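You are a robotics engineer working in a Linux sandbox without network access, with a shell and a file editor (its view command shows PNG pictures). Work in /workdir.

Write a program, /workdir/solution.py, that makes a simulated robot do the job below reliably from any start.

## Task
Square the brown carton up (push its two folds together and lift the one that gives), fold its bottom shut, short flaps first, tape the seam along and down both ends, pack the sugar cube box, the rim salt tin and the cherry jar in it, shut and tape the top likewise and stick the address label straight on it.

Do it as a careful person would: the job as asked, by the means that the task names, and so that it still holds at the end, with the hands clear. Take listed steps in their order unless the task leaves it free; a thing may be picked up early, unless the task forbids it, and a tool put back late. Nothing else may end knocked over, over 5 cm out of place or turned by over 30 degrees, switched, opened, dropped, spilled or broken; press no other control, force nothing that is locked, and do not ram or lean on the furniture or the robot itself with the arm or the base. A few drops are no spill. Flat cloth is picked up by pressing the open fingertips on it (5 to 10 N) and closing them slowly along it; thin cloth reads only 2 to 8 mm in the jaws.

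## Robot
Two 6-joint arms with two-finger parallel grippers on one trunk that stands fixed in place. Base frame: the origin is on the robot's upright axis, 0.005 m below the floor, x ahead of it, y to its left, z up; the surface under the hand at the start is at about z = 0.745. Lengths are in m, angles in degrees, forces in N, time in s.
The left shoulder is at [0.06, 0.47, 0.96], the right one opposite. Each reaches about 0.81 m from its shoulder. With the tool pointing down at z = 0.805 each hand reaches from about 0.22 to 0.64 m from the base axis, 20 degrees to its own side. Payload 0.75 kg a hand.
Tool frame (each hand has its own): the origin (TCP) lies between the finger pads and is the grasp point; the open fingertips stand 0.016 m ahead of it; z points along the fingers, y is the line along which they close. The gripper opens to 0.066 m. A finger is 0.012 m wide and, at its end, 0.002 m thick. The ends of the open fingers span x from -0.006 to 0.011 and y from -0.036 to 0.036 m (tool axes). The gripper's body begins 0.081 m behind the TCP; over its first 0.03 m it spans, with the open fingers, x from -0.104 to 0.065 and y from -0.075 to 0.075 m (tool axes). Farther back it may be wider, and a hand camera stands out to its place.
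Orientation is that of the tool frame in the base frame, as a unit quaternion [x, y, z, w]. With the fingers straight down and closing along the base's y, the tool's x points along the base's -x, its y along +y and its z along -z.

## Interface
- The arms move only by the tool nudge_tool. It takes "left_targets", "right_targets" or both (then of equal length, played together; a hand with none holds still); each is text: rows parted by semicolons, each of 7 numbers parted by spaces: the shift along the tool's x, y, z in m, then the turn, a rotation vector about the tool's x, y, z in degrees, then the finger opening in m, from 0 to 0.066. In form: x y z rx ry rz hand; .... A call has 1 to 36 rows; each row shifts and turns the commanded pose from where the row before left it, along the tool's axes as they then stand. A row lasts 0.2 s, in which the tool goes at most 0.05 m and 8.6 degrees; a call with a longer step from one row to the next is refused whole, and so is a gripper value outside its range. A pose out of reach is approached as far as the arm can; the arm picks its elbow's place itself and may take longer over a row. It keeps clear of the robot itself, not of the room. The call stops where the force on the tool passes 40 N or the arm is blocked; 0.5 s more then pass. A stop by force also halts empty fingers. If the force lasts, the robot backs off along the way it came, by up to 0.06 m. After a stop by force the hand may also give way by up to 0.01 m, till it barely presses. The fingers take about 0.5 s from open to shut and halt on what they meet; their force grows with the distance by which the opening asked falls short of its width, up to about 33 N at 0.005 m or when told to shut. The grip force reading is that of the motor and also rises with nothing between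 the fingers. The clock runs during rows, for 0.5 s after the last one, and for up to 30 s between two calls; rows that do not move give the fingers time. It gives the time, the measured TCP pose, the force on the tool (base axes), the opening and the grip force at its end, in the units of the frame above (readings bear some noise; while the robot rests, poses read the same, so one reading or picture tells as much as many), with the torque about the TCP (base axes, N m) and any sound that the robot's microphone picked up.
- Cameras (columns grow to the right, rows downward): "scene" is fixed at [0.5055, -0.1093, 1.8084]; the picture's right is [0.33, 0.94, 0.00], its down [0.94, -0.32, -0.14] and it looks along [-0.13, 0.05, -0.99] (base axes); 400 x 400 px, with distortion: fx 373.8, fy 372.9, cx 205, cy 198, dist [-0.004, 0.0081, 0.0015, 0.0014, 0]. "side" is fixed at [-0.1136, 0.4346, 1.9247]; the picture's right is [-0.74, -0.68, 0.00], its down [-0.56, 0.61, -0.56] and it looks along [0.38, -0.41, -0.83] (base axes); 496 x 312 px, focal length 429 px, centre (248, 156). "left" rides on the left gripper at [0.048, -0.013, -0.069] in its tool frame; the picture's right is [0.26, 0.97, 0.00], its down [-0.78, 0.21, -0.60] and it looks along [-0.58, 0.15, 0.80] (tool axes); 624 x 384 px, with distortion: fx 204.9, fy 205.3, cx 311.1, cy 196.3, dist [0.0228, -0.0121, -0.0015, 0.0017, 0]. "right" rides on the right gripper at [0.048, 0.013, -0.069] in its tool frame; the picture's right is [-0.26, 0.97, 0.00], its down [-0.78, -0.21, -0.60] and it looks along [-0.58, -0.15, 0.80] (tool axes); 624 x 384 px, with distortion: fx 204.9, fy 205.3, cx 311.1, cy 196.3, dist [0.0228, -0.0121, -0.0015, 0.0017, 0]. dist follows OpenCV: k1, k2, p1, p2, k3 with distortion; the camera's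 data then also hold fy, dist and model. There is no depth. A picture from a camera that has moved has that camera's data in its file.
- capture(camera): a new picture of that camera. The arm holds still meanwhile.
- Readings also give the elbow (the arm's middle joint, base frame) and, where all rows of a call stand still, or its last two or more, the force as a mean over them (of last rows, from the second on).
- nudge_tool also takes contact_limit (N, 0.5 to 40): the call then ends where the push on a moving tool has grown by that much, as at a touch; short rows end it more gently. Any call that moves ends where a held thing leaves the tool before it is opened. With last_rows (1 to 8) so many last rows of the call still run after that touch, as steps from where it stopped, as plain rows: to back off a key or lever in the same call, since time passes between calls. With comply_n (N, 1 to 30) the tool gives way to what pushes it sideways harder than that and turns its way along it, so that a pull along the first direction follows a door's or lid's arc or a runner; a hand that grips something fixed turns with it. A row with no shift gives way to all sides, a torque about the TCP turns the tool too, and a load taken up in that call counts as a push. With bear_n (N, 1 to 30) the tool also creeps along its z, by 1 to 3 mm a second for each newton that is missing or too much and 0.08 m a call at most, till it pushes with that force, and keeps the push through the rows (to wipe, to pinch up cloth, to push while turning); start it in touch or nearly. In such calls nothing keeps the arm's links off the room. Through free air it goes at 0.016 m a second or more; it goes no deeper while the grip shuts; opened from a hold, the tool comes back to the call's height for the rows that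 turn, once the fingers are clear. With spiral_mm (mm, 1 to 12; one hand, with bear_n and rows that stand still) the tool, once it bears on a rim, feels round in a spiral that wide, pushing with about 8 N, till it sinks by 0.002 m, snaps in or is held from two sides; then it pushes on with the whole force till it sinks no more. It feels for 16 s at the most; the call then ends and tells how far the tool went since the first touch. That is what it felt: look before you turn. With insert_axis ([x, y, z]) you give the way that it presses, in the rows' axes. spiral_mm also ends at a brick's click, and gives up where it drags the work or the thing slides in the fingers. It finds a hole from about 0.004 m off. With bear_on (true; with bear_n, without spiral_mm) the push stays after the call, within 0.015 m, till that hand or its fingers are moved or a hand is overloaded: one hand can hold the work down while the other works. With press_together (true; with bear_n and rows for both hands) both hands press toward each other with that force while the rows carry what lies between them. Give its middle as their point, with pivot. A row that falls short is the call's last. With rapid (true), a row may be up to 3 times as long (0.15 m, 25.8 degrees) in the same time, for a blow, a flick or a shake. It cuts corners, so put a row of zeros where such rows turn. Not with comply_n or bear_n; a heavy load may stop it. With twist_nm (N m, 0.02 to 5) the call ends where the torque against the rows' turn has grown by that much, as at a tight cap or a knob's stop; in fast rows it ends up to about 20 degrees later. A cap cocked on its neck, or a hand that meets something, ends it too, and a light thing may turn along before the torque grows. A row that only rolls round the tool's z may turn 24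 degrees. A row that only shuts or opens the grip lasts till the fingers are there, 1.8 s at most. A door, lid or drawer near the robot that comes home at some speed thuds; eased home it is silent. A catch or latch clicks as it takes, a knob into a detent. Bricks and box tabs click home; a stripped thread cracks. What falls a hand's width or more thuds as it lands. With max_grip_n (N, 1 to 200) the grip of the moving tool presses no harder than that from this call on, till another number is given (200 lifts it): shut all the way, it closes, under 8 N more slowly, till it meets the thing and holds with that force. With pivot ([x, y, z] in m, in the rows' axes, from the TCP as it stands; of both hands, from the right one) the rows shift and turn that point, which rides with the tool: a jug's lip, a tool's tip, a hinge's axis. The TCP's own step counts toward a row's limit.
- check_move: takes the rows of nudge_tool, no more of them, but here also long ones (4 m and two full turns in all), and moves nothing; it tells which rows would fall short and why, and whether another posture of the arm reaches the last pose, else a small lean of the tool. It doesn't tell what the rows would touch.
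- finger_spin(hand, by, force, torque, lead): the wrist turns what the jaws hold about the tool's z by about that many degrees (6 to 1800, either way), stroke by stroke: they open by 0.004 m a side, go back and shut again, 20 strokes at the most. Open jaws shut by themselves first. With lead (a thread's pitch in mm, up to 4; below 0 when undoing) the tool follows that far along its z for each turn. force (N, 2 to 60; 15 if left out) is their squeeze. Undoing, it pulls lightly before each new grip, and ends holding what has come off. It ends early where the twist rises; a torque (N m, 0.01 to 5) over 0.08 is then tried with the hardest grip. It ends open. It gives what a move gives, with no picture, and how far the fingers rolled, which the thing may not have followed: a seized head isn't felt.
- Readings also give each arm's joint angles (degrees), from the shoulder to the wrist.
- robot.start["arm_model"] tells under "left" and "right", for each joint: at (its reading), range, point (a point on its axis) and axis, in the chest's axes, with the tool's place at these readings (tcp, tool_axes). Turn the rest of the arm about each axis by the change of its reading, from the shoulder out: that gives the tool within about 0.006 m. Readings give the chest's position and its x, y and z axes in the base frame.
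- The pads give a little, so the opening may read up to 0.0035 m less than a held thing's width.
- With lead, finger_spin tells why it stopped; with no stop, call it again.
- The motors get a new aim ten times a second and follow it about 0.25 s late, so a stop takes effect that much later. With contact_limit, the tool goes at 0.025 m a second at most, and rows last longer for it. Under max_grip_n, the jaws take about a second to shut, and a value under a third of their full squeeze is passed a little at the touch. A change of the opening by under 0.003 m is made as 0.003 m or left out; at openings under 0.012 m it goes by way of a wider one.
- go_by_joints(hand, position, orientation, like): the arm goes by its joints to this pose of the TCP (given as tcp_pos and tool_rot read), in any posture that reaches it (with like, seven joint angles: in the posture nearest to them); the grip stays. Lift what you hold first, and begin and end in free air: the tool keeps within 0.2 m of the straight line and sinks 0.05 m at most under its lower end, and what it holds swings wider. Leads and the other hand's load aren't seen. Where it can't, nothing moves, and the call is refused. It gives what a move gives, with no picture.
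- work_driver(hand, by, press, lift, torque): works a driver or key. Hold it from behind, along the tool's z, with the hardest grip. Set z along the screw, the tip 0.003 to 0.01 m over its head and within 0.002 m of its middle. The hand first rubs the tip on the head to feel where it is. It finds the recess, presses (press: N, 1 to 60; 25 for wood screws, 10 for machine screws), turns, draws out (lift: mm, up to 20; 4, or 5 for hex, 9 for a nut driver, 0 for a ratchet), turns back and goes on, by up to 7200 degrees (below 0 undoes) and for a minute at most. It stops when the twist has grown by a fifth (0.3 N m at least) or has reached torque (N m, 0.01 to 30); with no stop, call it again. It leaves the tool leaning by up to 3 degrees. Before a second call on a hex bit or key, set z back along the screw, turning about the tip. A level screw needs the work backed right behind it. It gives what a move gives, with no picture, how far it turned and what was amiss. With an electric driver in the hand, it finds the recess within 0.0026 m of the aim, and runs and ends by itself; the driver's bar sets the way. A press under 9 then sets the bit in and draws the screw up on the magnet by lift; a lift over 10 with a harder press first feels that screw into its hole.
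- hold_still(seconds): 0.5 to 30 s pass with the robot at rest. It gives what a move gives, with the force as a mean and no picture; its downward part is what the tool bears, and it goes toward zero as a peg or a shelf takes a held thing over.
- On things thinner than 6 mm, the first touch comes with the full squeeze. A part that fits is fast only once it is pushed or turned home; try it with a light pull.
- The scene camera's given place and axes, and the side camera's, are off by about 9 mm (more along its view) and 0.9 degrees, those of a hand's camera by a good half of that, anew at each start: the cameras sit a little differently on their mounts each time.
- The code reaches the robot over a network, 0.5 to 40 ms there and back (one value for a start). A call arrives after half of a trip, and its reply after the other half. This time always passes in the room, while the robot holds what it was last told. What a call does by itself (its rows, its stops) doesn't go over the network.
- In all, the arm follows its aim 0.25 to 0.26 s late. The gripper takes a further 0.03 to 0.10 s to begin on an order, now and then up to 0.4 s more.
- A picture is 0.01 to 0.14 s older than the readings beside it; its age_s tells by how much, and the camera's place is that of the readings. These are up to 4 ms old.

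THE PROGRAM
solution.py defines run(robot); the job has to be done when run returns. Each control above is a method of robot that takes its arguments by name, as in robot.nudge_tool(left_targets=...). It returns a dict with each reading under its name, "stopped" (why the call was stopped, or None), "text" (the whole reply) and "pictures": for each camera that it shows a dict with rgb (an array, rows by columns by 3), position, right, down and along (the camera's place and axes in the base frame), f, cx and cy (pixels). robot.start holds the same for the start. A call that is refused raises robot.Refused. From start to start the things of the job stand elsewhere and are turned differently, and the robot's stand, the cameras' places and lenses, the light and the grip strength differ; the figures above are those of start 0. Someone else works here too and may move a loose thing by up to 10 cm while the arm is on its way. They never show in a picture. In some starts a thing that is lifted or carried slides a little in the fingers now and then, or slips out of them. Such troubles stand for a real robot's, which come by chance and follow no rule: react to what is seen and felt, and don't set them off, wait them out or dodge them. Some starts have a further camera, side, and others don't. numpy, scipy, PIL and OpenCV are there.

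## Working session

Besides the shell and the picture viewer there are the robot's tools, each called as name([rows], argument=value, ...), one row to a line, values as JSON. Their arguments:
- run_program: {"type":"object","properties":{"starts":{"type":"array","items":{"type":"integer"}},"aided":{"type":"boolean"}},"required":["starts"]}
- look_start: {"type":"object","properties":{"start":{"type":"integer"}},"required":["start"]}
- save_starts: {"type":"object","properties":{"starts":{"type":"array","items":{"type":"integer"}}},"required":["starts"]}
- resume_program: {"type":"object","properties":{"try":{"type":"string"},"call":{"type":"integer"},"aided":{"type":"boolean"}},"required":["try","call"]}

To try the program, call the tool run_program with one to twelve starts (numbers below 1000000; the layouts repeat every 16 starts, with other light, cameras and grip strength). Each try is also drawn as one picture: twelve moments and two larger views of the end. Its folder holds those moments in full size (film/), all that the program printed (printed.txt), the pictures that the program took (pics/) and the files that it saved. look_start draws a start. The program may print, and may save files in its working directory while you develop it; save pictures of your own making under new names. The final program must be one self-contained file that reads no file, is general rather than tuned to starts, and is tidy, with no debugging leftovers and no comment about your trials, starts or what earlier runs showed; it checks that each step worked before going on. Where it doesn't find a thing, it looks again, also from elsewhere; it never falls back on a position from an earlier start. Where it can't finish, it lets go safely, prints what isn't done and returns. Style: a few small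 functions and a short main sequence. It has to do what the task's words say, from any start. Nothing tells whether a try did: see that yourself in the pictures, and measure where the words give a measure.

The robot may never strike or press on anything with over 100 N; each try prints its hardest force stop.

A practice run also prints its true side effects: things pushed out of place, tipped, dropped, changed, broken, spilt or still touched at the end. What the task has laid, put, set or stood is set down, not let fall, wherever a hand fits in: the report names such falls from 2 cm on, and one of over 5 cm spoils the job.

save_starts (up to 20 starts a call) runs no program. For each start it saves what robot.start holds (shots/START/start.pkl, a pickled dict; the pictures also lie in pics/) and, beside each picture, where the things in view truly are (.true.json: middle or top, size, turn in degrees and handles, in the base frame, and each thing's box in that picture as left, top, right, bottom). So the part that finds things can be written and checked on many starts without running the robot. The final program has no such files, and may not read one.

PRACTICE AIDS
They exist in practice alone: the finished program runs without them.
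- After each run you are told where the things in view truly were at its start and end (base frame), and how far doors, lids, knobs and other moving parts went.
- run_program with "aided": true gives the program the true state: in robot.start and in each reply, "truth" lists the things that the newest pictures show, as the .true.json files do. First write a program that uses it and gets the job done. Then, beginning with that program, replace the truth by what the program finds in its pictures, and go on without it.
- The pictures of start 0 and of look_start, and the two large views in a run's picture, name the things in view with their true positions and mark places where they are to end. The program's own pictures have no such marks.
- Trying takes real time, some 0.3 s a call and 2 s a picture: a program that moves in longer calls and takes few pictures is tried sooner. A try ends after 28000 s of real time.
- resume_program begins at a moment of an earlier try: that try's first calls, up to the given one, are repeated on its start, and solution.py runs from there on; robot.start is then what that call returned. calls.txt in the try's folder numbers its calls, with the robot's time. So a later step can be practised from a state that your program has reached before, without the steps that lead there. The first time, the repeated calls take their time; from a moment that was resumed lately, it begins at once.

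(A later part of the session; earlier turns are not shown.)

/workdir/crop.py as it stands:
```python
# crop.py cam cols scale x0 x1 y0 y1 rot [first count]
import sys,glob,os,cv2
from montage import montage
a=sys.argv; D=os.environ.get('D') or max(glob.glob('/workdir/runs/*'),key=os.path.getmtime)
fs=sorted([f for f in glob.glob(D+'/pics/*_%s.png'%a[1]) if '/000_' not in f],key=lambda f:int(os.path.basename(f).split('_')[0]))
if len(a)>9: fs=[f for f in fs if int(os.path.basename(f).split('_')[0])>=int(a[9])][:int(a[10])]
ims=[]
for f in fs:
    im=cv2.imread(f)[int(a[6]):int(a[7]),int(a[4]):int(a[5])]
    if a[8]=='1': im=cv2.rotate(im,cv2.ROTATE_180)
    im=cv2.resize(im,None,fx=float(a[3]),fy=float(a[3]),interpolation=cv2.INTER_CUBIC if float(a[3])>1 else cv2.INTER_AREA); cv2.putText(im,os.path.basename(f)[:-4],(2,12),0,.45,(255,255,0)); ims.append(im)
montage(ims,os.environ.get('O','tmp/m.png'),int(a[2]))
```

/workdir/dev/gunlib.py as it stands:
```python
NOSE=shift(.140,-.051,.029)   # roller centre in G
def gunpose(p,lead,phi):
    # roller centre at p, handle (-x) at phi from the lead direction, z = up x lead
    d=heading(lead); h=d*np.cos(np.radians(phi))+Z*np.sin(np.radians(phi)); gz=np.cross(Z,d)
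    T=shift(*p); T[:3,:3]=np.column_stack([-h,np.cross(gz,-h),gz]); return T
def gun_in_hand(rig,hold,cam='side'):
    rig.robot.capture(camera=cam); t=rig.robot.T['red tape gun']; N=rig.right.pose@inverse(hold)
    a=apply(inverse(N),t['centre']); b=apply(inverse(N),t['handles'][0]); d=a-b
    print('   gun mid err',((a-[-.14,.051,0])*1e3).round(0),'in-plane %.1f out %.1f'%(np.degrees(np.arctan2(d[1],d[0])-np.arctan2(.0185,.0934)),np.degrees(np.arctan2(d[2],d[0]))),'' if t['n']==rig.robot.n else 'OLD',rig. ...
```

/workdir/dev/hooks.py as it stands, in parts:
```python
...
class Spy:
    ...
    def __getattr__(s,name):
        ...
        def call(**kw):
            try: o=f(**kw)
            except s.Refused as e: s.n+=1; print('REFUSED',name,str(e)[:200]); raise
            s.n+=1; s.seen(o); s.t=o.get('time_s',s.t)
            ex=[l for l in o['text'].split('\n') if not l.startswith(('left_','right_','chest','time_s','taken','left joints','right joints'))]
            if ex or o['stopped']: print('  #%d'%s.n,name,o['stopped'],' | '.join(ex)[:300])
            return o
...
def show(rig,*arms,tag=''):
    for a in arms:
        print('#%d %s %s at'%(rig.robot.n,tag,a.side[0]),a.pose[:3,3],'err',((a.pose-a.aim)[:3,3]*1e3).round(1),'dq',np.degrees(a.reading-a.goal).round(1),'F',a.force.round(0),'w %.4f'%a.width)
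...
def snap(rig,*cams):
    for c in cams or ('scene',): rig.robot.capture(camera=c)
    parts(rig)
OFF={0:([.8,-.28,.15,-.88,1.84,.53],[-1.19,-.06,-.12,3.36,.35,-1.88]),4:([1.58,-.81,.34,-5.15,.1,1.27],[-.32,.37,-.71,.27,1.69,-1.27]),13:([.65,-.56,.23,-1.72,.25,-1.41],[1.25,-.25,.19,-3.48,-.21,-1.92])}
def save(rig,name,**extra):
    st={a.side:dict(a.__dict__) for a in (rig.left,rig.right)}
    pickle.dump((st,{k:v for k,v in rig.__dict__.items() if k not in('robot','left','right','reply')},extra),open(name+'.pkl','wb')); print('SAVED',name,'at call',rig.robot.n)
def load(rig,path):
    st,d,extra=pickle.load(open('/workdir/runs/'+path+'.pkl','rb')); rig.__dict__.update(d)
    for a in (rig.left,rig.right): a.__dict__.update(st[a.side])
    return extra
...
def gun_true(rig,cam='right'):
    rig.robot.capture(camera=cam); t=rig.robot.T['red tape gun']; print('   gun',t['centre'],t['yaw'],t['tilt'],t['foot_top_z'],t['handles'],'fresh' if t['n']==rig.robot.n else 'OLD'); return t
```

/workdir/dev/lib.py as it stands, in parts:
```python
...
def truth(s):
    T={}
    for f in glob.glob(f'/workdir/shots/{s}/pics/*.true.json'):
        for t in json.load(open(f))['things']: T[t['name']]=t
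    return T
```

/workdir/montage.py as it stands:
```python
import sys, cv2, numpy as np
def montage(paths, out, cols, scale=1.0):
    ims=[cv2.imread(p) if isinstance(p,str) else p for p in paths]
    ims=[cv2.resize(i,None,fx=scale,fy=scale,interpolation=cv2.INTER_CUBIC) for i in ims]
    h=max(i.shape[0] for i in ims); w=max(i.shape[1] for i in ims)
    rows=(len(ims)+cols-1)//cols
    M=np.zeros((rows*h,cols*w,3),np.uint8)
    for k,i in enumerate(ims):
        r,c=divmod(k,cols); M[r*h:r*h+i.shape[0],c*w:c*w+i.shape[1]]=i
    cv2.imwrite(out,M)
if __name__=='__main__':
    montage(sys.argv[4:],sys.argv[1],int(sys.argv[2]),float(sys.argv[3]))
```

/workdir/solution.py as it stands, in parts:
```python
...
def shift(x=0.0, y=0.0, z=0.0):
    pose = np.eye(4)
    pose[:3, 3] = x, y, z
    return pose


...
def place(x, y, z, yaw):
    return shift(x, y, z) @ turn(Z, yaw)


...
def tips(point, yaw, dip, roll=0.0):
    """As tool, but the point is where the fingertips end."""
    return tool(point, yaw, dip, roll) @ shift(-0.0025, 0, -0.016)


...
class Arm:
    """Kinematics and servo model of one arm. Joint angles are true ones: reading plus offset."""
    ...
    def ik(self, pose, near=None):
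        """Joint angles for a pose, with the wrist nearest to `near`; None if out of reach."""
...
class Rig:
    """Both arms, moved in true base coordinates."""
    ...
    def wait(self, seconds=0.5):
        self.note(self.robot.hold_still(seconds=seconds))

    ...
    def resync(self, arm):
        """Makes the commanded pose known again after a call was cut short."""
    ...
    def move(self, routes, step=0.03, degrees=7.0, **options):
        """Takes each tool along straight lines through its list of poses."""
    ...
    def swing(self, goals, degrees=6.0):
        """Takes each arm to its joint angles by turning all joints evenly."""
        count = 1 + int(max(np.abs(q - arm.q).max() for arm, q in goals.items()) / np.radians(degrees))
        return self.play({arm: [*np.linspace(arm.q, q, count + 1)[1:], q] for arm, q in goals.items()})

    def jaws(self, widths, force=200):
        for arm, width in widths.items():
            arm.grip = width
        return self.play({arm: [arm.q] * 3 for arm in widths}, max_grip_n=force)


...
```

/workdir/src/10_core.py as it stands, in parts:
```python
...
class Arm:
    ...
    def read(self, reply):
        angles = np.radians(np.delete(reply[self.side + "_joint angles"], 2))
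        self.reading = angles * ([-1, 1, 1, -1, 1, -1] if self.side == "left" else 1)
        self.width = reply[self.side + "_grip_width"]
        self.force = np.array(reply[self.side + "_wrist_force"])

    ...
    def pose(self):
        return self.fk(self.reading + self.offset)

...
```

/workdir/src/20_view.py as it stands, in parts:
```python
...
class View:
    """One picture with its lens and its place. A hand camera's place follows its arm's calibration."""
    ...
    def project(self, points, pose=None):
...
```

resume_program(try="011_start4", call=11, aided=true)

```text
start 4: the program ran to its end; ended at 38 s after 14 calls; force stops 0; side effects: gift gun is still touched; picture: runs/012_start4/film.png
truly, at the start (base frame, m): brown carton middle [0.401, -0.137, 0.744], turned -88.0 degrees; sugar cube box middle [0.337, 0.19, 0.759], turned 132.0 degrees; brown carton inside top [0.352, -0.139, 0.831], turned -88.0 degrees; rim salt tin middle [0.296, 0.061, 0.759], turned 123.0 degrees; cherry jar middle [0.429, 0.044, 0.772], turned 159.0 degrees; address label middle [0.541, 0.134, 0.817], turned -113.0 degrees; brown carton left bottom flap middle [0.305, -0.105, 0.751], turned to 0.0 degrees (shut 90.0, open 0.0); brown carton front bottom flap middle [0.302, -0.14, 0.744], turned to 0.0 degrees (shut 90.0, open 0.0); brown carton left wall middle [0.4, -0.102, 0.751], turned to 2.0 degrees (shut 90.0, open 0.0); brown carton back bottom flap middle [0.307, -0.31, 0.754], turned to 0.0 degrees (shut 90.0, open 0.0); brown carton back wall middle [0.406, -0.307, 0.754], turned to 178.0 degrees (shut 90.0, open 0.0); brown carton left top flap middle [0.495, -0.099, 0.751], turned to 0.0 degrees (shut 90.0, open 0.0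); label feeder middle [0.565, 0.123, 0.78], turned -113.0 degrees; brown carton front top flap middle [0.5, -0.134, 0.744], turned to 0.0 degrees (shut 90.0, open 0.0); brown carton back top flap middle [0.505, -0.304, 0.754], turned to 0.0 degrees (shut 90.0, open 0.0)
truly, at the end (base frame, m): sugar cube box middle [0.337, 0.19, 0.759], turned 132.0 degrees; brown carton inside top [0.352, -0.139, 0.831], turned -88.0 degrees; rim salt tin middle [0.296, 0.061, 0.759], turned 123.0 degrees; cherry jar middle [0.429, 0.044, 0.772], turned 159.0 degrees; address label middle [0.541, 0.134, 0.817], turned -113.0 degrees; red tape gun middle [0.441, -0.252, 0.922], turned -168.0 degrees; brown carton left wall middle [0.4, -0.102, 0.751], turned to 2.0 degrees (shut 90.0, open 0.0); brown carton left top flap middle [0.495, -0.099, 0.751], turned to 0.0 degrees (shut 90.0, open 0.0); brown carton front top flap middle [0.5, -0.134, 0.744], turned to 0.0 degrees (shut 90.0, open 0.0); brown carton left bottom flap middle [0.305, -0.105, 0.751], turned to 0.0 degrees (shut 90.0, open 0.0); brown carton front bottom flap middle [0.302, -0.14, 0.744], turned to 0.0 degrees (shut 90.0, open 0.0); brown carton back wall middle [0.406, -0.307, 0.754], turned to 178.0 degrees (shut 90.0, open 0.0); brown carton back top flap middle [0.505, -0.304, 0.754], turned to 0.0 degrees (shut 90.0, open 0.0); brown carton back bottom flap middle [0.307, -0.31, 0.754], turned to 0.0 degrees (shut 90.0, open 0.0); label feeder middle [0.565, 0.123, 0.78], turned -113.0 degrees; leaflet middle [0.762, -0.295, 0.875], turned -93.0 degrees
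truly, parts that move: brown carton left bottom flap turns from 90 (shut) to 0 (open) degrees: 0 at the start, 0 to 0 on the way, 0 at the end; brown carton front bottom flap turns from 90 (shut) to 0 (open) degrees: 0 at the start, 0 to 0 on the way, 0 at the end; brown carton left wall turns from 90 (shut) to 0 (open) degrees: 2 at the start, 2 to 2 on the way, 2 at the end; brown carton back bottom flap turns from 90 (shut) to 0 (open) degrees: 0 at the start, 0 to 0 on the way, 0 at the end; brown carton back wall turns from 90 (shut) to 0 (open) degrees: 178 at the start, 178 to 178 on the way, 178 at the end; brown carton left top flap turns from 90 (shut) to 0 (open) degrees: 0 at the start, 0 to 0 on the way, 0 at the end; brown carton front top flap turns from 90 (shut) to 0 (open) degrees: 0 at the start, 0 to 0 on the way, 0 at the end; brown carton back top flap turns from 90 (shut) to 0 (open) degrees: 0 at the start, 0 to 0 on the way, 0 at the end
#1  r at [ 0.492 -0.248  0.952] err [-0.1 -0.8 -2.7] dq [-0.1  0.3  0.1  0.2  0.1 -0.3] F [17.  1. -9.] w 0.0218
#2  r at [ 0.494 -0.246  0.945] err [1.5 1.6 8.2] dq [-0.  -0.5 -0.4  0.7  0.4  0.7] F [ 4. -0.  8.] w 0.0218
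   gun mid err [-1. -0.  2.] in-plane -0.9 out 0.8  [-0.11, 0.5, 0.28]
#4  r at [ 0.496 -0.244  0.945] err [ 3.6  3.2 16. ] dq [-0.  -1.1 -0.6  1.4  0.5  1. ] F [ 6.  0. 13.] w 0.0222
   gun mid err [-0. -1.  3.] in-plane -2.0 out 2.1  [0.08, 0.63, 0.28]
#7  r at [ 0.476 -0.245  0.945] err [ 3.9  2.1 16.1] dq [-0.  -1.5 -0.4  1.1  0.1  0.5] F [16.  1.  4.] w 0.0222
   gun mid err [-1. -1.  3.] in-plane -2.2 out 1.7  [0.2, 0.4, 0.25]
   carton [0.401, -0.137, 0.744] -88.0 0 BBF=0 BTF=0 BW=178 FBF=0 FTF=0 LBF=0 LTF=0 LW=2
#9  r at [ 0.446 -0.244  0.946] err [ 4.5  2.8 17. ] dq [-0.  -1.6 -0.4  1.5  0.   0.2] F [12.  2.  4.] w 0.0222
   gun mid err [-0. -1.  3.] in-plane -2.5 out 1.4  [0.01, 0.21, 0.01]
   carton [0.401, -0.137, 0.744] -88.0 0 BBF=0 BTF=0 BW=178 FBF=0 FTF=0 LBF=0 LTF=0 LW=2
#11  r at [ 0.442 -0.247  0.95 ] err [-0.3  0.7 -0. ] dq [ 0.1  0.  -0.1 -0.   0.  -0. ] F [ -1.   1. -14.] w 0.0222
   gun mid err [ 0. -1.  2.] in-plane -2.1 out 0.0  [0.0, -0.1, -0.34]
   carton [0.401, -0.137, 0.744] -88.0 0 BBF=0 BTF=0 BW=178 FBF=0 FTF=0 LBF=0 LTF=0 LW=2
#13  r at [ 0.422 -0.247  0.959] err [ 0.1  0.1 -1. ] dq [ 0.1  0.   0.1 -0.1 -0.3  0.1] F [16.  3. -7.] w 0.0222
   gun mid err [-0. -0.  2.] in-plane -1.5 out -0.2  [-0.14, -0.13, -0.2]
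   carton [0.401, -0.137, 0.744] -88.0 0 BBF=0 BTF=0 BW=178 FBF=0 FTF=0 LBF=0 LTF=0 LW=2
['brown carton', 'sugar cube box', 'brown carton inside', 'rim salt tin', 'cherry jar', 'address label', 'red tape gun', 'brown carton left wall', 'brown carton left top flap', 'brown carton front top flap', 'brown carton left bottom flap', 'brown carton front bottom flap', 'label feeder', 'brown carton back top flap', 'brown carton back wall', 'leaflet', 'brown carton back bottom flap']
```

```bash
cd /workdir; python3 crop.py left 3 2.5 200 400 120 280 1
```

```text
(no output)
```

View /workdir/tmp/m.png

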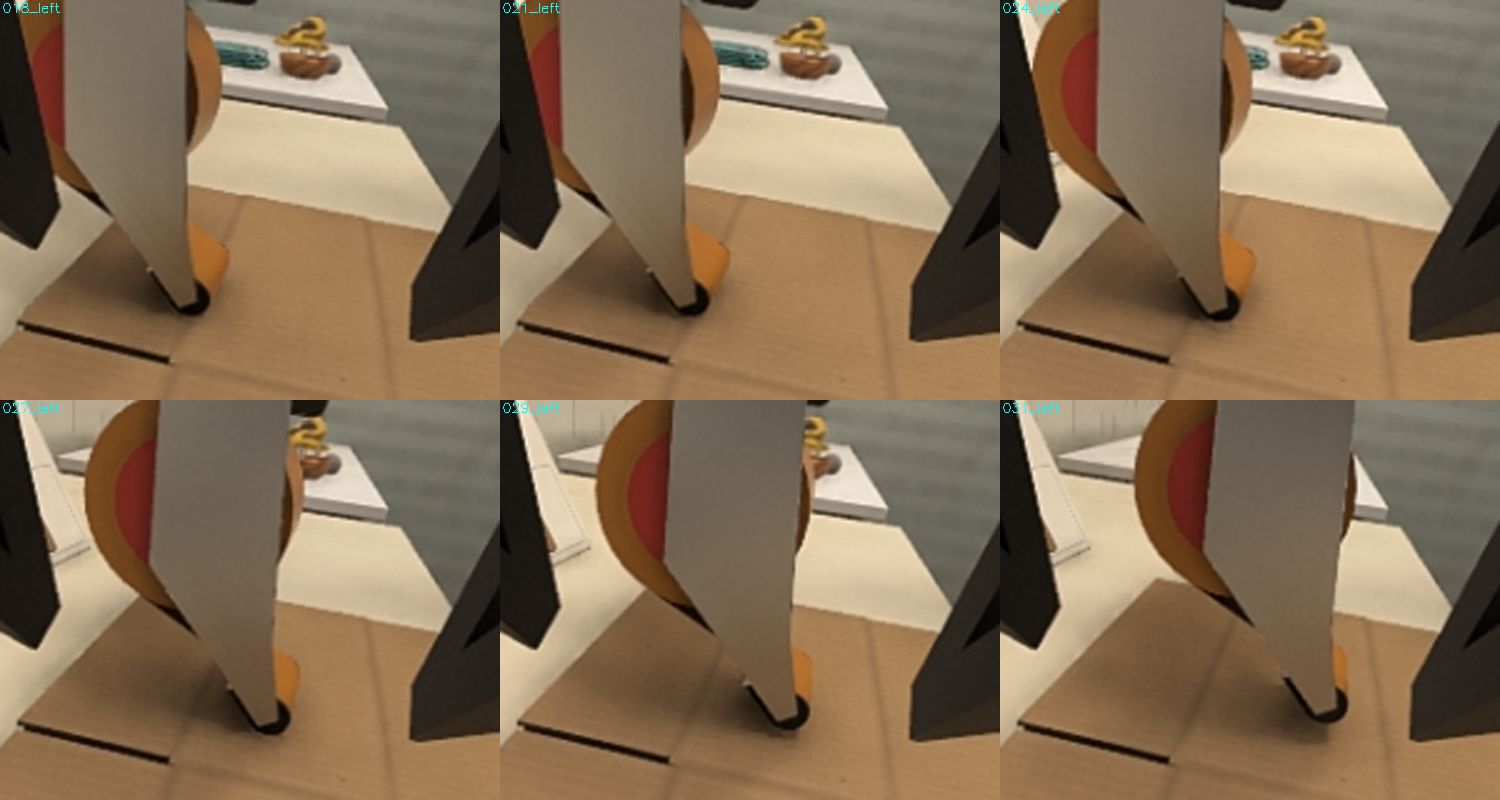

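```bash
cd /workdir; cat > dev/e7.py <<'E'
def run(robot):
    rig=Rig(Spy(robot)); L,R=rig.left,rig.right
    hold=load(rig,'011_start4/gun')['hold']; R.load=(.26,R.load[1])
    g=lambda x,z,phi: gunpose([x,-.25,.755+.0125+z],180,phi)@hold
    for phi,d in ((70,1),(50,1),(30,1),(110,1),(125,1),(125,-1),(90,-1),(50,-1)):
        x0=.45+.02*d; x1=.45-.02*d
        try:
            rig.move({R:[g(x0,.02,phi)]},step=.02)
            rig.move({R:[g(x0,-.010,phi),g(x1,-.010,phi)]},step=.005); show(rig,R)
            rig.move({R:[g(x1,.015,phi)]},step=.005); gun_in_hand(rig,hold,'left')
        except Failed as e: print(phi,e)
E
cat src/*.py dev/hooks.py dev/gunlib.py dev/e7.py > solution.py
```

```text
(no output)
```

resume_program(try="011_start4", call=11, aided=true)

```text
start 4: the program ran to its end; ended at 74 s after 26 calls; force stops 1, the hardest at 40 N; side effects: gift gun is still touched; picture: runs/013_start4/film.png
truly, at the start (base frame, m): brown carton middle [0.401, -0.137, 0.744], turned -88.0 degrees; sugar cube box middle [0.337, 0.19, 0.759], turned 132.0 degrees; brown carton inside top [0.352, -0.139, 0.831], turned -88.0 degrees; rim salt tin middle [0.296, 0.061, 0.759], turned 123.0 degrees; cherry jar middle [0.429, 0.044, 0.772], turned 159.0 degrees; address label middle [0.541, 0.134, 0.817], turned -113.0 degrees; brown carton left bottom flap middle [0.305, -0.105, 0.751], turned to 0.0 degrees (shut 90.0, open 0.0); brown carton front bottom flap middle [0.302, -0.14, 0.744], turned to 0.0 degrees (shut 90.0, open 0.0); brown carton left wall middle [0.4, -0.102, 0.751], turned to 2.0 degrees (shut 90.0, open 0.0); brown carton back bottom flap middle [0.307, -0.31, 0.754], turned to 0.0 degrees (shut 90.0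, open 0.0); brown carton back wall middle [0.406, -0.307, 0.754], turned to 178.0 degrees (shut 90.0, open 0.0); brown carton left top flap middle [0.495, -0.099, 0.751], turned to 0.0 degrees (shut 90.0, open 0.0); label feeder middle [0.565, 0.123, 0.78], turned -113.0 degrees; brown carton front top flap middle [0.5, -0.134, 0.744], turned to 0.0 degrees (shut 90.0, open 0.0); brown carton back top flap middle [0.505, -0.304, 0.754], turned to 0.0 degrees (shut 90.0, open 0.0)
truly, at the end (base frame, m): sugar cube box middle [0.337, 0.19, 0.759], turned 132.0 degrees; brown carton inside top [0.352, -0.139, 0.831], turned -88.0 degrees; rim salt tin middle [0.296, 0.061, 0.759], turned 123.0 degrees; cherry jar middle [0.429, 0.044, 0.772], turned 159.0 degrees; address label middle [0.541, 0.134, 0.817], turned -113.0 degrees; red tape gun middle [0.417, -0.252, 0.923], turned 1.0 degrees; brown carton left wall middle [0.4, -0.102, 0.751], turned to 2.0 degrees (shut 90.0, open 0.0); brown carton left top flap middle [0.495, -0.099, 0.751], turned to 0.0 degrees (shut 90.0, open 0.0); brown carton front top flap middle [0.5, -0.134, 0.744], turned to 0.0 degrees (shut 90.0, open 0.0); brown carton left bottom flap middle [0.305, -0.105, 0.751], turned to 0.0 degrees (shut 90.0, open 0.0); brown carton back wall middle [0.406, -0.307, 0.754], turned to 178.0 degrees (shut 90.0, open 0.0); brown carton back bottom flap middle [0.307, -0.31, 0.754], turned to 0.0 degrees (shut 90.0, open 0.0); brown carton front bottom flap middle [0.302, -0.14, 0.744], turned to 0.0 degrees (shut 90.0, open 0.0); brown carton back top flap middle [0.505, -0.304, 0.754], turned to 0.4 degrees (shut 90.0, open 0.0); label feeder middle [0.565, 0.123, 0.78], turned -113.0 degrees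; leaflet middle [0.762, -0.295, 0.875], turned -93.0 degrees
truly, parts that move: brown carton left bottom flap turns from 90 (shut) to 0 (open) degrees: 0 at the start, 0 to 0 on the way, 0 at the end; brown carton front bottom flap turns from 90 (shut) to 0 (open) degrees: 0 at the start, 0 to 0 on the way, 0 at the end; brown carton left wall turns from 90 (shut) to 0 (open) degrees: 2 at the start, 2 to 2 on the way, 2 at the end; brown carton back bottom flap turns from 90 (shut) to 0 (open) degrees: 0 at the start, 0 to 0 on the way, 0 at the end; brown carton back wall turns from 90 (shut) to 0 (open) degrees: 178 at the start, 178 to 178 on the way, 178 at the end; brown carton left top flap turns from 90 (shut) to 0 (open) degrees: 0 at the start, 0 to 0 on the way, 0 at the end; brown carton front top flap turns from 90 (shut) to 0 (open) degrees: 0 at the start, 0 to 0 on the way, 0 at the end; brown carton back top flap turns from 90 (shut) to 0 (open) degrees: 0 at the start, 0 to 0.4 on the way, 0.4 at the end
#2  r at [ 0.402 -0.247  0.946] err [ 2.8  0.4 10.4] dq [-0.2 -1.1 -0.3  0.6  0.3 -1.1] F [14.  1. -2.] w 0.0218
   gun mid err [ 0. -1.  3.] in-plane -0.5 out 0.9  [-0.05, 0.03, -0.28]
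#6  r at [ 0.343 -0.247  0.923] err [2.3 0.6 8.5] dq [-0.2 -0.9 -0.   0.7  0.8 -1.8] F [12.  2. -6.] w 0.0218
   gun mid err [ 1. -3.  4.] in-plane -1.1 out 0.6  [0.29, 0.22, 0.09]
#10  r at [ 0.295 -0.247  0.881] err [2.7 0.1 6.7] dq [-0.4 -0.6 -0.  -0.1  1.  -1.3] F [  9.   1. -12.] w 0.0218
   gun mid err [ 0. -4.  5.] in-plane -1.4 out 0.3  [0.31, 0.05, -0.03]
#14  r at [ 0.521 -0.248  0.919] err [ 0.3 -0.3  5.4] dq [-0.2 -0.6  0.4  0.6 -0.   0.4] F [22.  1. -4.] w 0.0222
   gun mid err [-4.  1.  1.] in-plane -1.3 out -0.1  [0.07, -0.2, -0.29]
125 the right arm does not reach
125 the right arm does not reach
  #18 nudge_tool stopped in row 3 (right hand): the force on the tool passed its limit at 40 N (the readings are from after the stop); the commanded pose is now the measured one stops so far: 1, the hardest at 40 N | stopped in row 3 (right hand): the force on the tool passed its limit at 40 N (the readings are from after the stop); the commanded pose is now the measured one
  #19 go_by_joints None stops so far: 1, the hardest at 40 N
  #20 nudge_tool None stops so far: 1, the hardest at 40 N
#20  r at [ 0.503 -0.246  0.942] err [1.  1.  6.7] dq [-0.  -0.3 -0.5  0.3  0.7  1. ] F [-10.  -2.   3.] w 0.0222
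  #21 nudge_tool None stops so far: 1, the hardest at 40 N
   gun mid err [-1. -1.  0.] in-plane -2.7 out -0.7  [0.07, -0.09, -0.27]
  #23 nudge_tool None stops so far: 1, the hardest at 40 N
  #24 nudge_tool None stops so far: 1, the hardest at 40 N
#24  r at [ 0.383 -0.244  0.921] err [2.3 3.6 6.6] dq [ 0.3 -0.3 -0.5  0.7  0.6 -1.2] F [-12.   0.   5.] w 0.0218
  #25 nudge_tool None stops so far: 1, the hardest at 40 N
   gun mid err [-1. -2.  3.] in-plane -1.0 out -0.3  [0.33, 0.21, 0.09]
```

```bash
cd /workdir; python3 crop.py left 4 1.8 200 420 120 280 1
```

```text
(no output)
```

View /workdir/tmp/m.png

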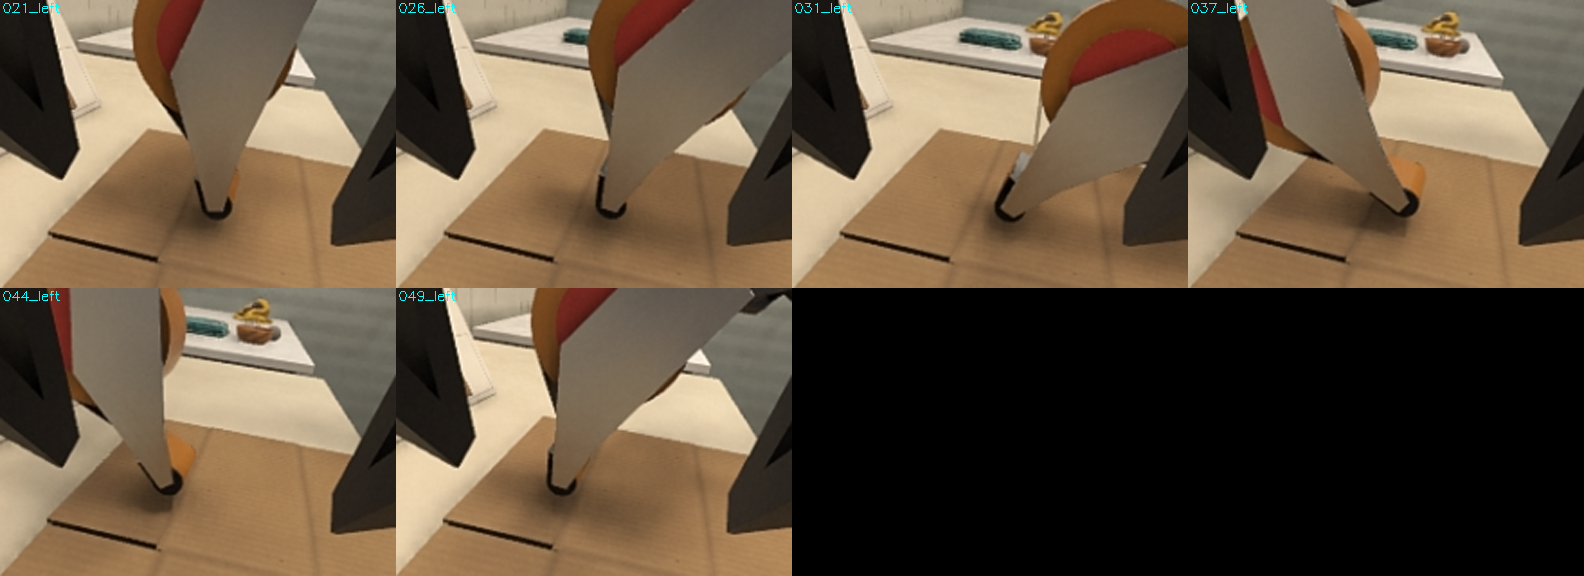

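```bash
cd /workdir; cat dev/lib.py; cat > dev/top.py <<'E'
exec(open('/workdir/dev/lib.py').read())
sys.path.insert(0,'/workdir')
from montage import montage
ims=[]
for s in range(16):
    st=pickle.load(open('/workdir/shots/%d/start.pkl'%s,'rb')); T=truth(s); z=T['brown carton']['foot_top_z'][0] if 'brown carton' in T else .74
    vs=[View(st['pictures'][c]) for c in ('scene','side') if c in st['pictures']]
    v=min(vs,key=lambda v:v.pose[2,2])
    res=.0035; xs=np.arange(.95,0,-res); ys=np.arange(.5,-.85,-res); G=np.stack(np.meshgrid(xs,ys,indexing='ij'),-1)
    uv=v.project(np.dstack([G,0*G[...,0]+z])).astype(np.float32); im=cv2.remap(v.rgb[...,::-1].copy(),uv[...,0],uv[...,1],cv2.INTER_CUBIC)
    P=lambda x,y:(int((.5-y)/res),int((.95-x)/res))
    for x in np.arange(0,1,.1):
        for y in np.arange(-.8,.5,.1): cv2.circle(im,P(x,y),2 if abs(y)<.01 or abs(x-.4)<.01 else 0,(255,0,0),-1)
    for n in ('sugar cube box','rim salt tin','cherry jar','label feeder'):
        if n in T: cv2.circle(im,P(*T[n]['centre'][:2]),int(T[n]['size'][0]/2/res),(0,0,255))
    cv2.putText(im,'%d z%.3f'%(s,z),(2,14),0,.5,(0,255,255)); ims.append(im)
montage(ims,'/workdir/tmp/m.png',4)
E
python3 dev/top.py
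```

```text
import glob,sys
sys.path.insert(0,'/workdir')
from montage import montage
for f in sorted(glob.glob('/workdir/src/*.py'))+['/workdir/dev/hooks.py']: exec(compile(open(f).read(),f,'exec'))
import json
def truth(s):
    T={}
    for f in glob.glob(f'/workdir/shots/{s}/pics/*.true.json'):
        for t in json.load(open(f))['things']: T[t['name']]=t
    return T
```

View /workdir/tmp/m.png

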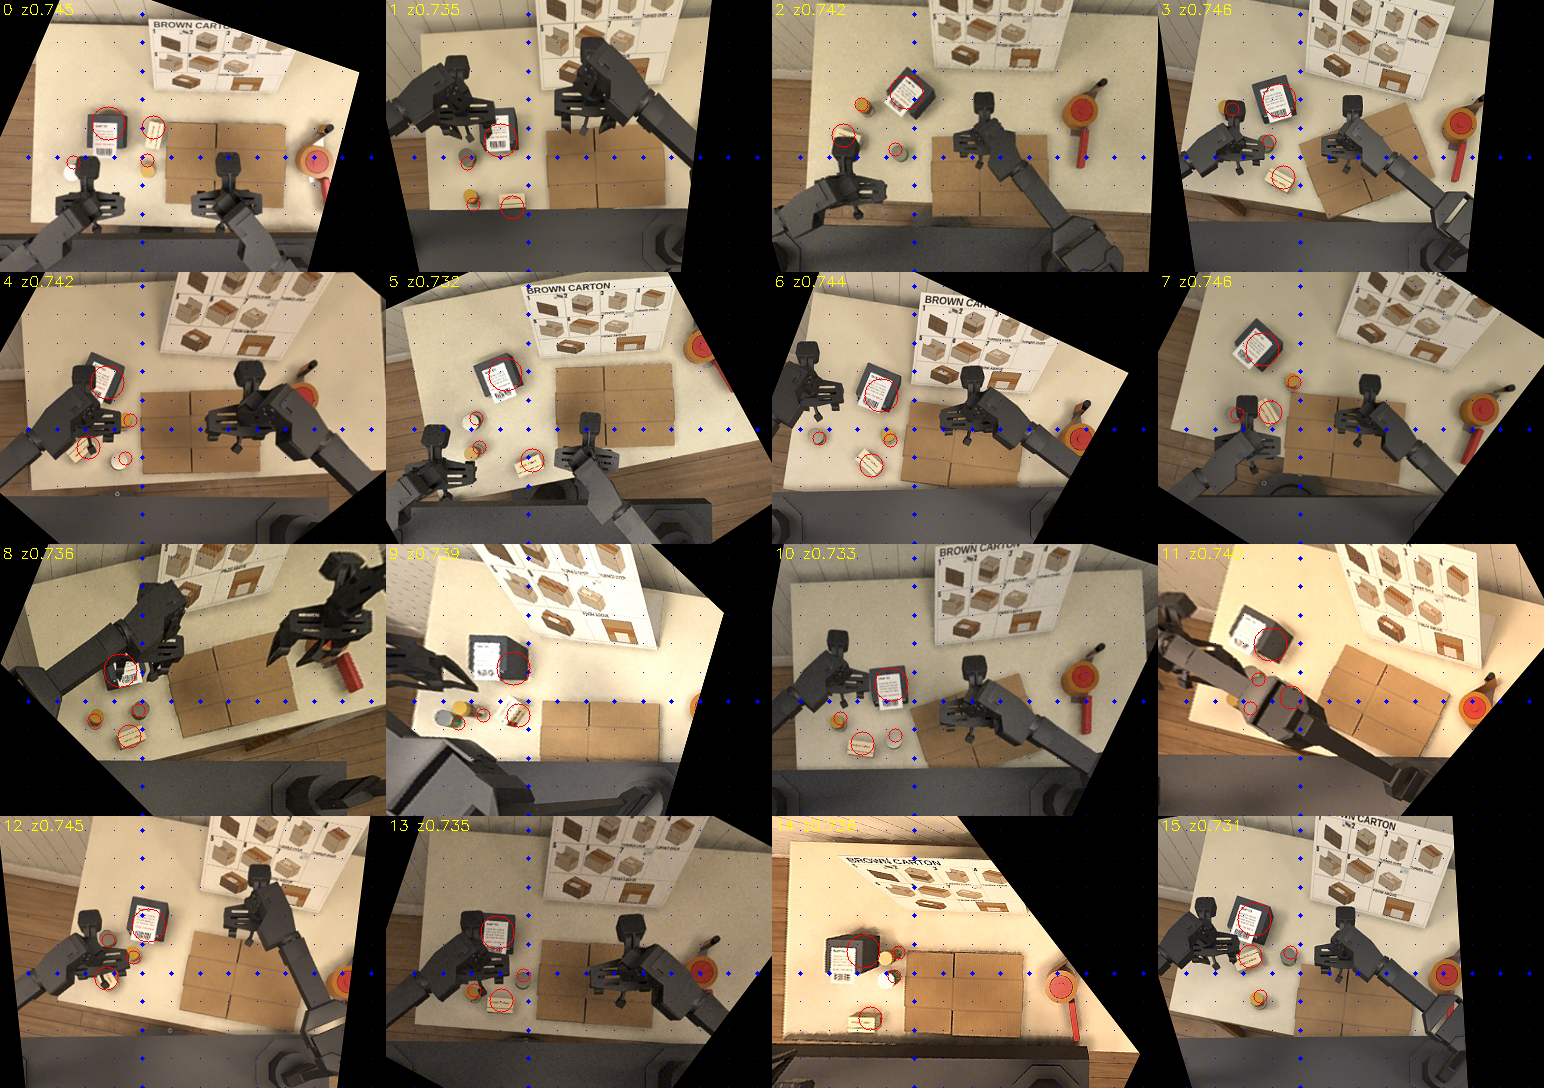

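```bash
cd /workdir; sed -i "s/if not l.startswith(('left_','right_','chest','time_s','taken','left joints','right joints'))/if not l.startswith(('left_','right_','chest','time_s','taken','left joints','right joints','stops so','stopped in'))/" dev/hooks.py; cat > dev/e8.py <<'E'
def run(robot):
    rig=Rig(Spy(robot)); L,R=rig.left,rig.right
    L.offset,R.offset=np.radians(OFF[4]); rig.resync(L); rig.resync(R)
    C=place(.401,-.137,.742,2)
    rig.jaws({L:.012,R:.05})
    l=lambda y,z,d=80: C@tips([-.0,y,z],-78,d,-90)
    r=lambda y,z,d=45: C@tips([-.0,y,z],90,d)
    print(L.ik(l(.135,.12)))
    rig.swing({L:L.ik(l(.135,.12)),R:R.ik(r(-.315,.2,70))})
    rig.move({L:[l(.137,.02),l(.135,0.001)],R:[r(-.31,.02,55),r(-.31,0.002,55)]})
    def arc(a,rad=.172,d=55): return r(-.109-rad*np.cos(np.radians(a)),.002+rad*np.sin(np.radians(a)),d)
    rig.move({R:[arc(0,.167),arc(10,.166),arc(20,.166),arc(30,.168),arc(40,.169),arc(50,.169)]},step=.008); show(rig,L,R); snap(rig,'side')
    C=shift(-.03,-.07)@C
    rig.move({L:[l(.135,.001,75)],R:[arc(50,.169)]},step=.008); show(rig,L,R); snap(rig,'side')
    for a,d in ((65,68),(80,60),(90,55)):
        rig.move({L:[l(.135,.004,d)],R:[arc(a,.169,45)]},step=.008); show(rig,L,R); snap(rig,'side')
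    save(rig,'s90',C=C)
    for a in (85,80,70,60,50):
        rig.move({R:[arc(a,.175,45)]},step=.008); show(rig,R); snap(rig,'side')
E
cat src/*.py dev/hooks.py dev/e8.py > solution.py; python3 - <<'E'
exec(open('/workdir/dev/lib.py').read())
st=pickle.load(open('/workdir/shots/4/start.pkl','rb')); L=Arm('left',st)
C=place(.401,-.137,.742,2)
for roll in (90,-90):
  print(roll,L.ik(C@tips([0,.135,.12],-78,80,roll)),L.ik(C@tips([0,.135,0],-78,80,roll)),L.ik(shift(-.03,-.07)@C@tips([0,.135,0],-78,75,roll)))
E
```

```text
90 [-0.931  0.763  1.013 -0.072  1.205  1.987] [-0.931  0.934  1.107 -0.083  0.941  2.01 ] [-1.035  1.042  0.902 -0.092  0.948  1.907]
-90 [-0.923  0.772  0.998 -0.073  1.213 -1.147] [-0.923  0.941  1.092 -0.084  0.949 -1.123] [-1.026  1.049  0.888 -0.094  0.956 -1.226]
```

run_program(starts=[4], aided=true)

```text
start 4: the program ran to its end; ended at 32 s after 25 calls; force stops 0; side effects: gift carton back is still touched; gift carton left is still touched; picture: runs/014_start4/film.png
truly, at the start (base frame, m): brown carton middle [0.401, -0.137, 0.744], turned -88.0 degrees; sugar cube box middle [0.337, 0.19, 0.759], turned 132.0 degrees; brown carton inside top [0.352, -0.139, 0.831], turned -88.0 degrees; rim salt tin middle [0.296, 0.061, 0.759], turned 123.0 degrees; cherry jar middle [0.429, 0.044, 0.772], turned 159.0 degrees; address label middle [0.541, 0.134, 0.817], turned -113.0 degrees; brown carton left bottom flap middle [0.305, -0.105, 0.751], turned to 0.0 degrees (shut 90.0, open 0.0); brown carton front bottom flap middle [0.302, -0.14, 0.744], turned to 0.0 degrees (shut 90.0, open 0.0); brown carton left wall middle [0.4, -0.102, 0.751], turned to 2.0 degrees (shut 90.0, open 0.0); brown carton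 back bottom flap middle [0.307, -0.31, 0.754], turned to 0.0 degrees (shut 90.0, open 0.0); brown carton back wall middle [0.406, -0.307, 0.754], turned to 178.0 degrees (shut 90.0, open 0.0); brown carton left top flap middle [0.495, -0.099, 0.751], turned to 0.0 degrees (shut 90.0, open 0.0); label feeder middle [0.565, 0.123, 0.78], turned -113.0 degrees; brown carton front top flap middle [0.5, -0.134, 0.744], turned to 0.0 degrees (shut 90.0, open 0.0); brown carton back top flap middle [0.505, -0.304, 0.754], turned to 0.0 degrees (shut 90.0, open 0.0)
truly, at the end (base frame, m): brown carton middle [0.378, -0.195, 0.744], turned -88.0 degrees; sugar cube box middle [0.337, 0.19, 0.759], turned 132.0 degrees; brown carton inside top [0.329, -0.197, 0.831], turned -88.0 degrees; rim salt tin middle [0.296, 0.061, 0.759], turned 123.0 degrees; cherry jar middle [0.442, 0.045, 0.772], turned 162.0 degrees; address label middle [0.541, 0.134, 0.817], turned -113.0 degrees; brown carton left wall middle [0.376, -0.131, 0.81], turned to 47.4 degrees (shut 90.0, open 0.0); brown carton right wall middle [0.385, -0.374, 0.807], turned to 47.4 degrees (shut 90.0, open 0.0); brown carton left bottom flap middle [0.281, -0.135, 0.81], turned to 0.0 degrees (shut 90.0, open 0.0); brown carton back wall middle [0.383, -0.31, 0.873], turned to 132.6 degrees (shut 90.0, open 0.0); brown carton left top flap middle [0.471, -0.128, 0.81], turned to 0.0 degrees (shut 90.0, open 0.0); brown carton right bottom flap middle [0.29, -0.378, 0.807], turned to -0.0 degrees (shut 90.0, open 0.0); brown carton right top flap middle [0.48, -0.371, 0.807], turned to -0.0 degrees (shut 90.0, open 0.0); brown carton back bottom flap middle [0.284, -0.314, 0.873], turned to 0.0 degrees (shut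 90.0, open 0.0); brown carton back top flap middle [0.481, -0.307, 0.873], turned to 0.0 degrees (shut 90.0, open 0.0); brown carton front bottom flap middle [0.28, -0.199, 0.744], turned to 0.1 degrees (shut 90.0, open 0.0)
truly, parts that move: brown carton left bottom flap turns from 90 (shut) to 0 (open) degrees: 0 at the start, 0 to 0 on the way, 0 at the end; brown carton front bottom flap turns from 90 (shut) to 0 (open) degrees: 0 at the start, 0 to 0.1 on the way, 0.1 at the end; brown carton left wall turns from 90 (shut) to 0 (open) degrees: 2 at the start, 2 to 96.2 on the way, 47.4 at the end; brown carton back bottom flap turns from 90 (shut) to 0 (open) degrees: 0 at the start, 0 to 0 on the way, 0 at the end; brown carton back wall turns from 90 (shut) to 0 (open) degrees: 178 at the start, 83.8 to 178 on the way, 132.6 at the end; brown carton left top flap turns from 90 (shut) to 0 (open) degrees: 0 at the start, 0 to 0 on the way, 0 at the end; brown carton front top flap turns from 90 (shut) to 0 (open) degrees: 0 at the start, 0 to 0 on the way, 0 at the end; brown carton back top flap turns from 90 (shut) to 0 (open) degrees: 0 at the start, 0 to 0 on the way, 0 at the end
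0500
   carton [0.408, -0.129, 0.744] -88.0 0 BBF=0 BTF=0 BW=128 FBF=0 FTF=0 LBF=0 LTF=0 LW=51 RBF=0
#8  l at [ 0.377 -0.061  0.761] err [9.3 6.6 2.6] dq [ 1.  -0.3  0.   0.3  0.5  0.4] F [-11.  29.   6.] w 0.0118
#8  r at [ 0.378 -0.435  0.89 ] err [-0.4 -2.9  2. ] dq [-0.3 -0.5 -0.  -0.5  0.1 -0.1] F [13. -5. -4.] w 0.0500
   carton [0.38, -0.195, 0.744] -88.0 0 BBF=0 BTF=0 BW=128 FBF=0 FTF=0 LBF=0 LTF=0 LW=51 RBF=0
#10  l at [ 0.375 -0.06   0.762] err [8.  5.7 0.9] dq [ 0.8 -0.3  0.3  0.5 -0.   0.1] F [ 13. -17.  -5.] w 0.0115
#10  r at [ 0.377 -0.399  0.913] err [-0.6 -2.3  2.5] dq [-0.3 -0.7  0.1 -0.4  0.  -0.3] F [10. -5. -3.] w 0.0500
   carton [0.379, -0.195, 0.746] -88.0 1 BBF=0 BTF=0 BW=113 FBF=0 FTF=0 LBF=0 LTF=0 LW=66 RTF=0
#12  l at [ 0.373 -0.058  0.761] err [6.3 5.4 1. ] dq [ 0.8 -0.2  0.1  0.3  0.6 -0. ] F [  9. -10.  -5.] w 0.0115
#12  r at [ 0.377 -0.356  0.927] err [ 0.4 -1.4  3.2] dq [-0.2 -0.6 -0.1 -0.2  0.1  0.3] F [12. -5. -0.] w 0.0500
   carton [0.378, -0.196, 0.747] -88.0 1 BBF=0 BTF=0 BW=97 FBF=0 FTF=0 LBF=0 LTF=0 LW=82 RBF=0 RTF=0
#14  l at [ 0.372 -0.057  0.761] err [5.4 5.1 1.9] dq [ 0.7 -0.4  0.3  0.4  0.4 -0.7] F [ 9. -7. -4.] w 0.0118
#14  r at [ 0.377 -0.33   0.929] err [ 1.8 -4.5  3.1] dq [-0.7 -0.7 -0.  -0.3  0.  -0.3] F [13. -8.  1.] w 0.0500
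   carton [0.379, -0.208, 0.748] -87.0 2 BBF=0 BTF=0 BW=83 FBF=0 LBF=0 LTF=0 LW=96 RBF=0 RTF=0 RW=96
SAVED s90 at call 15
#16  r at [ 0.376 -0.342  0.934] err [ 0.7 -0.8  3.1] dq [-0.1 -0.4 -0.3 -0.3  0.2 -0. ] F [ 2. -0. -8.] w 0.0500
   carton [0.378, -0.199, 0.744] -88.0 0 BBF=0 BTF=0 BW=94 FBF=0 LBF=0 LTF=0 LW=85 RBF=0 RTF=0 RW=85
#18  r at [ 0.377 -0.356  0.932] err [ 0.6 -0.2  2.8] dq [-0.  -0.3 -0.3 -0.2  0.3  0.4] F [-11.   1.   5.] w 0.0503
   carton [0.378, -0.199, 0.744] -88.0 0 BBF=0 BTF=0 BW=99 FBF=0 LBF=0 LTF=0 LW=80 RBF=0 RTF=0 RW=80
#20  r at [ 0.378 -0.386  0.924] err [ 1.1 -0.5  2.1] dq [-0.1 -0.1 -0.3 -0.1  0.3  0.4] F [-11.   1.   8.] w 0.0503
   carton [0.378, -0.198, 0.744] -88.0 0 BBF=0 BTF=0 BW=110 FBF=0 FTF=0 LBF=0 LTF=0 LW=69 RBF=0 RTF=0
#22  r at [ 0.379 -0.415  0.909] err [ 1.1 -1.6  0.4] dq [-0.2  0.1 -0.2 -0.1  0.1 -0.1] F [-11.   3.   3.] w 0.0500
   carton [0.379, -0.197, 0.744] -88.0 0 BBF=0 BTF=0 BW=121 FBF=0 FTF=0 LBF=0 LTF=0 LW=58 RTF=0
#24  r at [ 0.379 -0.439  0.89 ] err [-0.1 -1.1 -0.7] dq [-0.2  0.1  0.  -0.   0.  -0.3] F [-10.   4.   1.] w 0.0500
   carton [0.378, -0.195, 0.744] -88.0 0 BBF=0 BTF=0 BW=132 FBF=0 FTF=0 LBF=0 LTF=0 LW=47 RTF=0
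```

```bash
cd /workdir; python3 crop.py side 5 1.3 130 370 60 312 0
```

```text
(no output)
```

View /workdir/tmp/m.png

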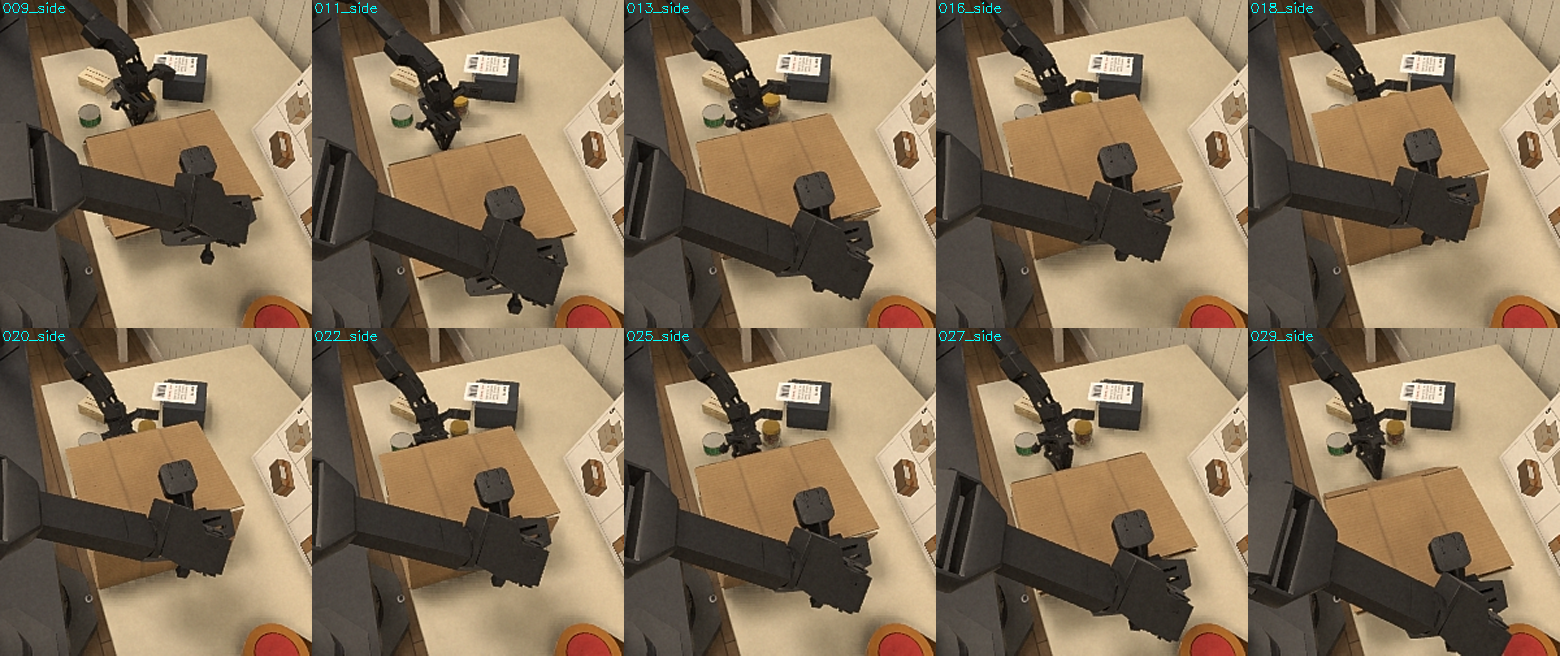

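```bash
cd /workdir; cat > dev/e9.py <<'E'
def run(robot):
    rig=Rig(Spy(robot)); L,R=rig.left,rig.right
    C=load(rig,'014_start4/s90')['C']
    l=lambda y,z,d=80: C@tips([-.0,y,z],-78,d,-90)
    r=lambda y,z,d=45: C@tips([-.0,y,z],90,d)
    def arc(a,rad=.172,d=55): return r(-.109-rad*np.cos(np.radians(a)),.002+rad*np.sin(np.radians(a)),d)
    def down():
        for a in (80,60,45,35,25,15,5):
            rig.move({R:[arc(a,.175,45)]},step=.008); show(rig,R,tag=a); snap(rig,'side')
    down()
    rig.move({R:[arc(a,.170,45) for a in range(10,91,10)]},step=.008); show(rig,R); snap(rig,'side')
    rig.wait(30)
    down()
E
cat src/*.py dev/hooks.py dev/e9.py > solution.py
```

```text
(no output)
```

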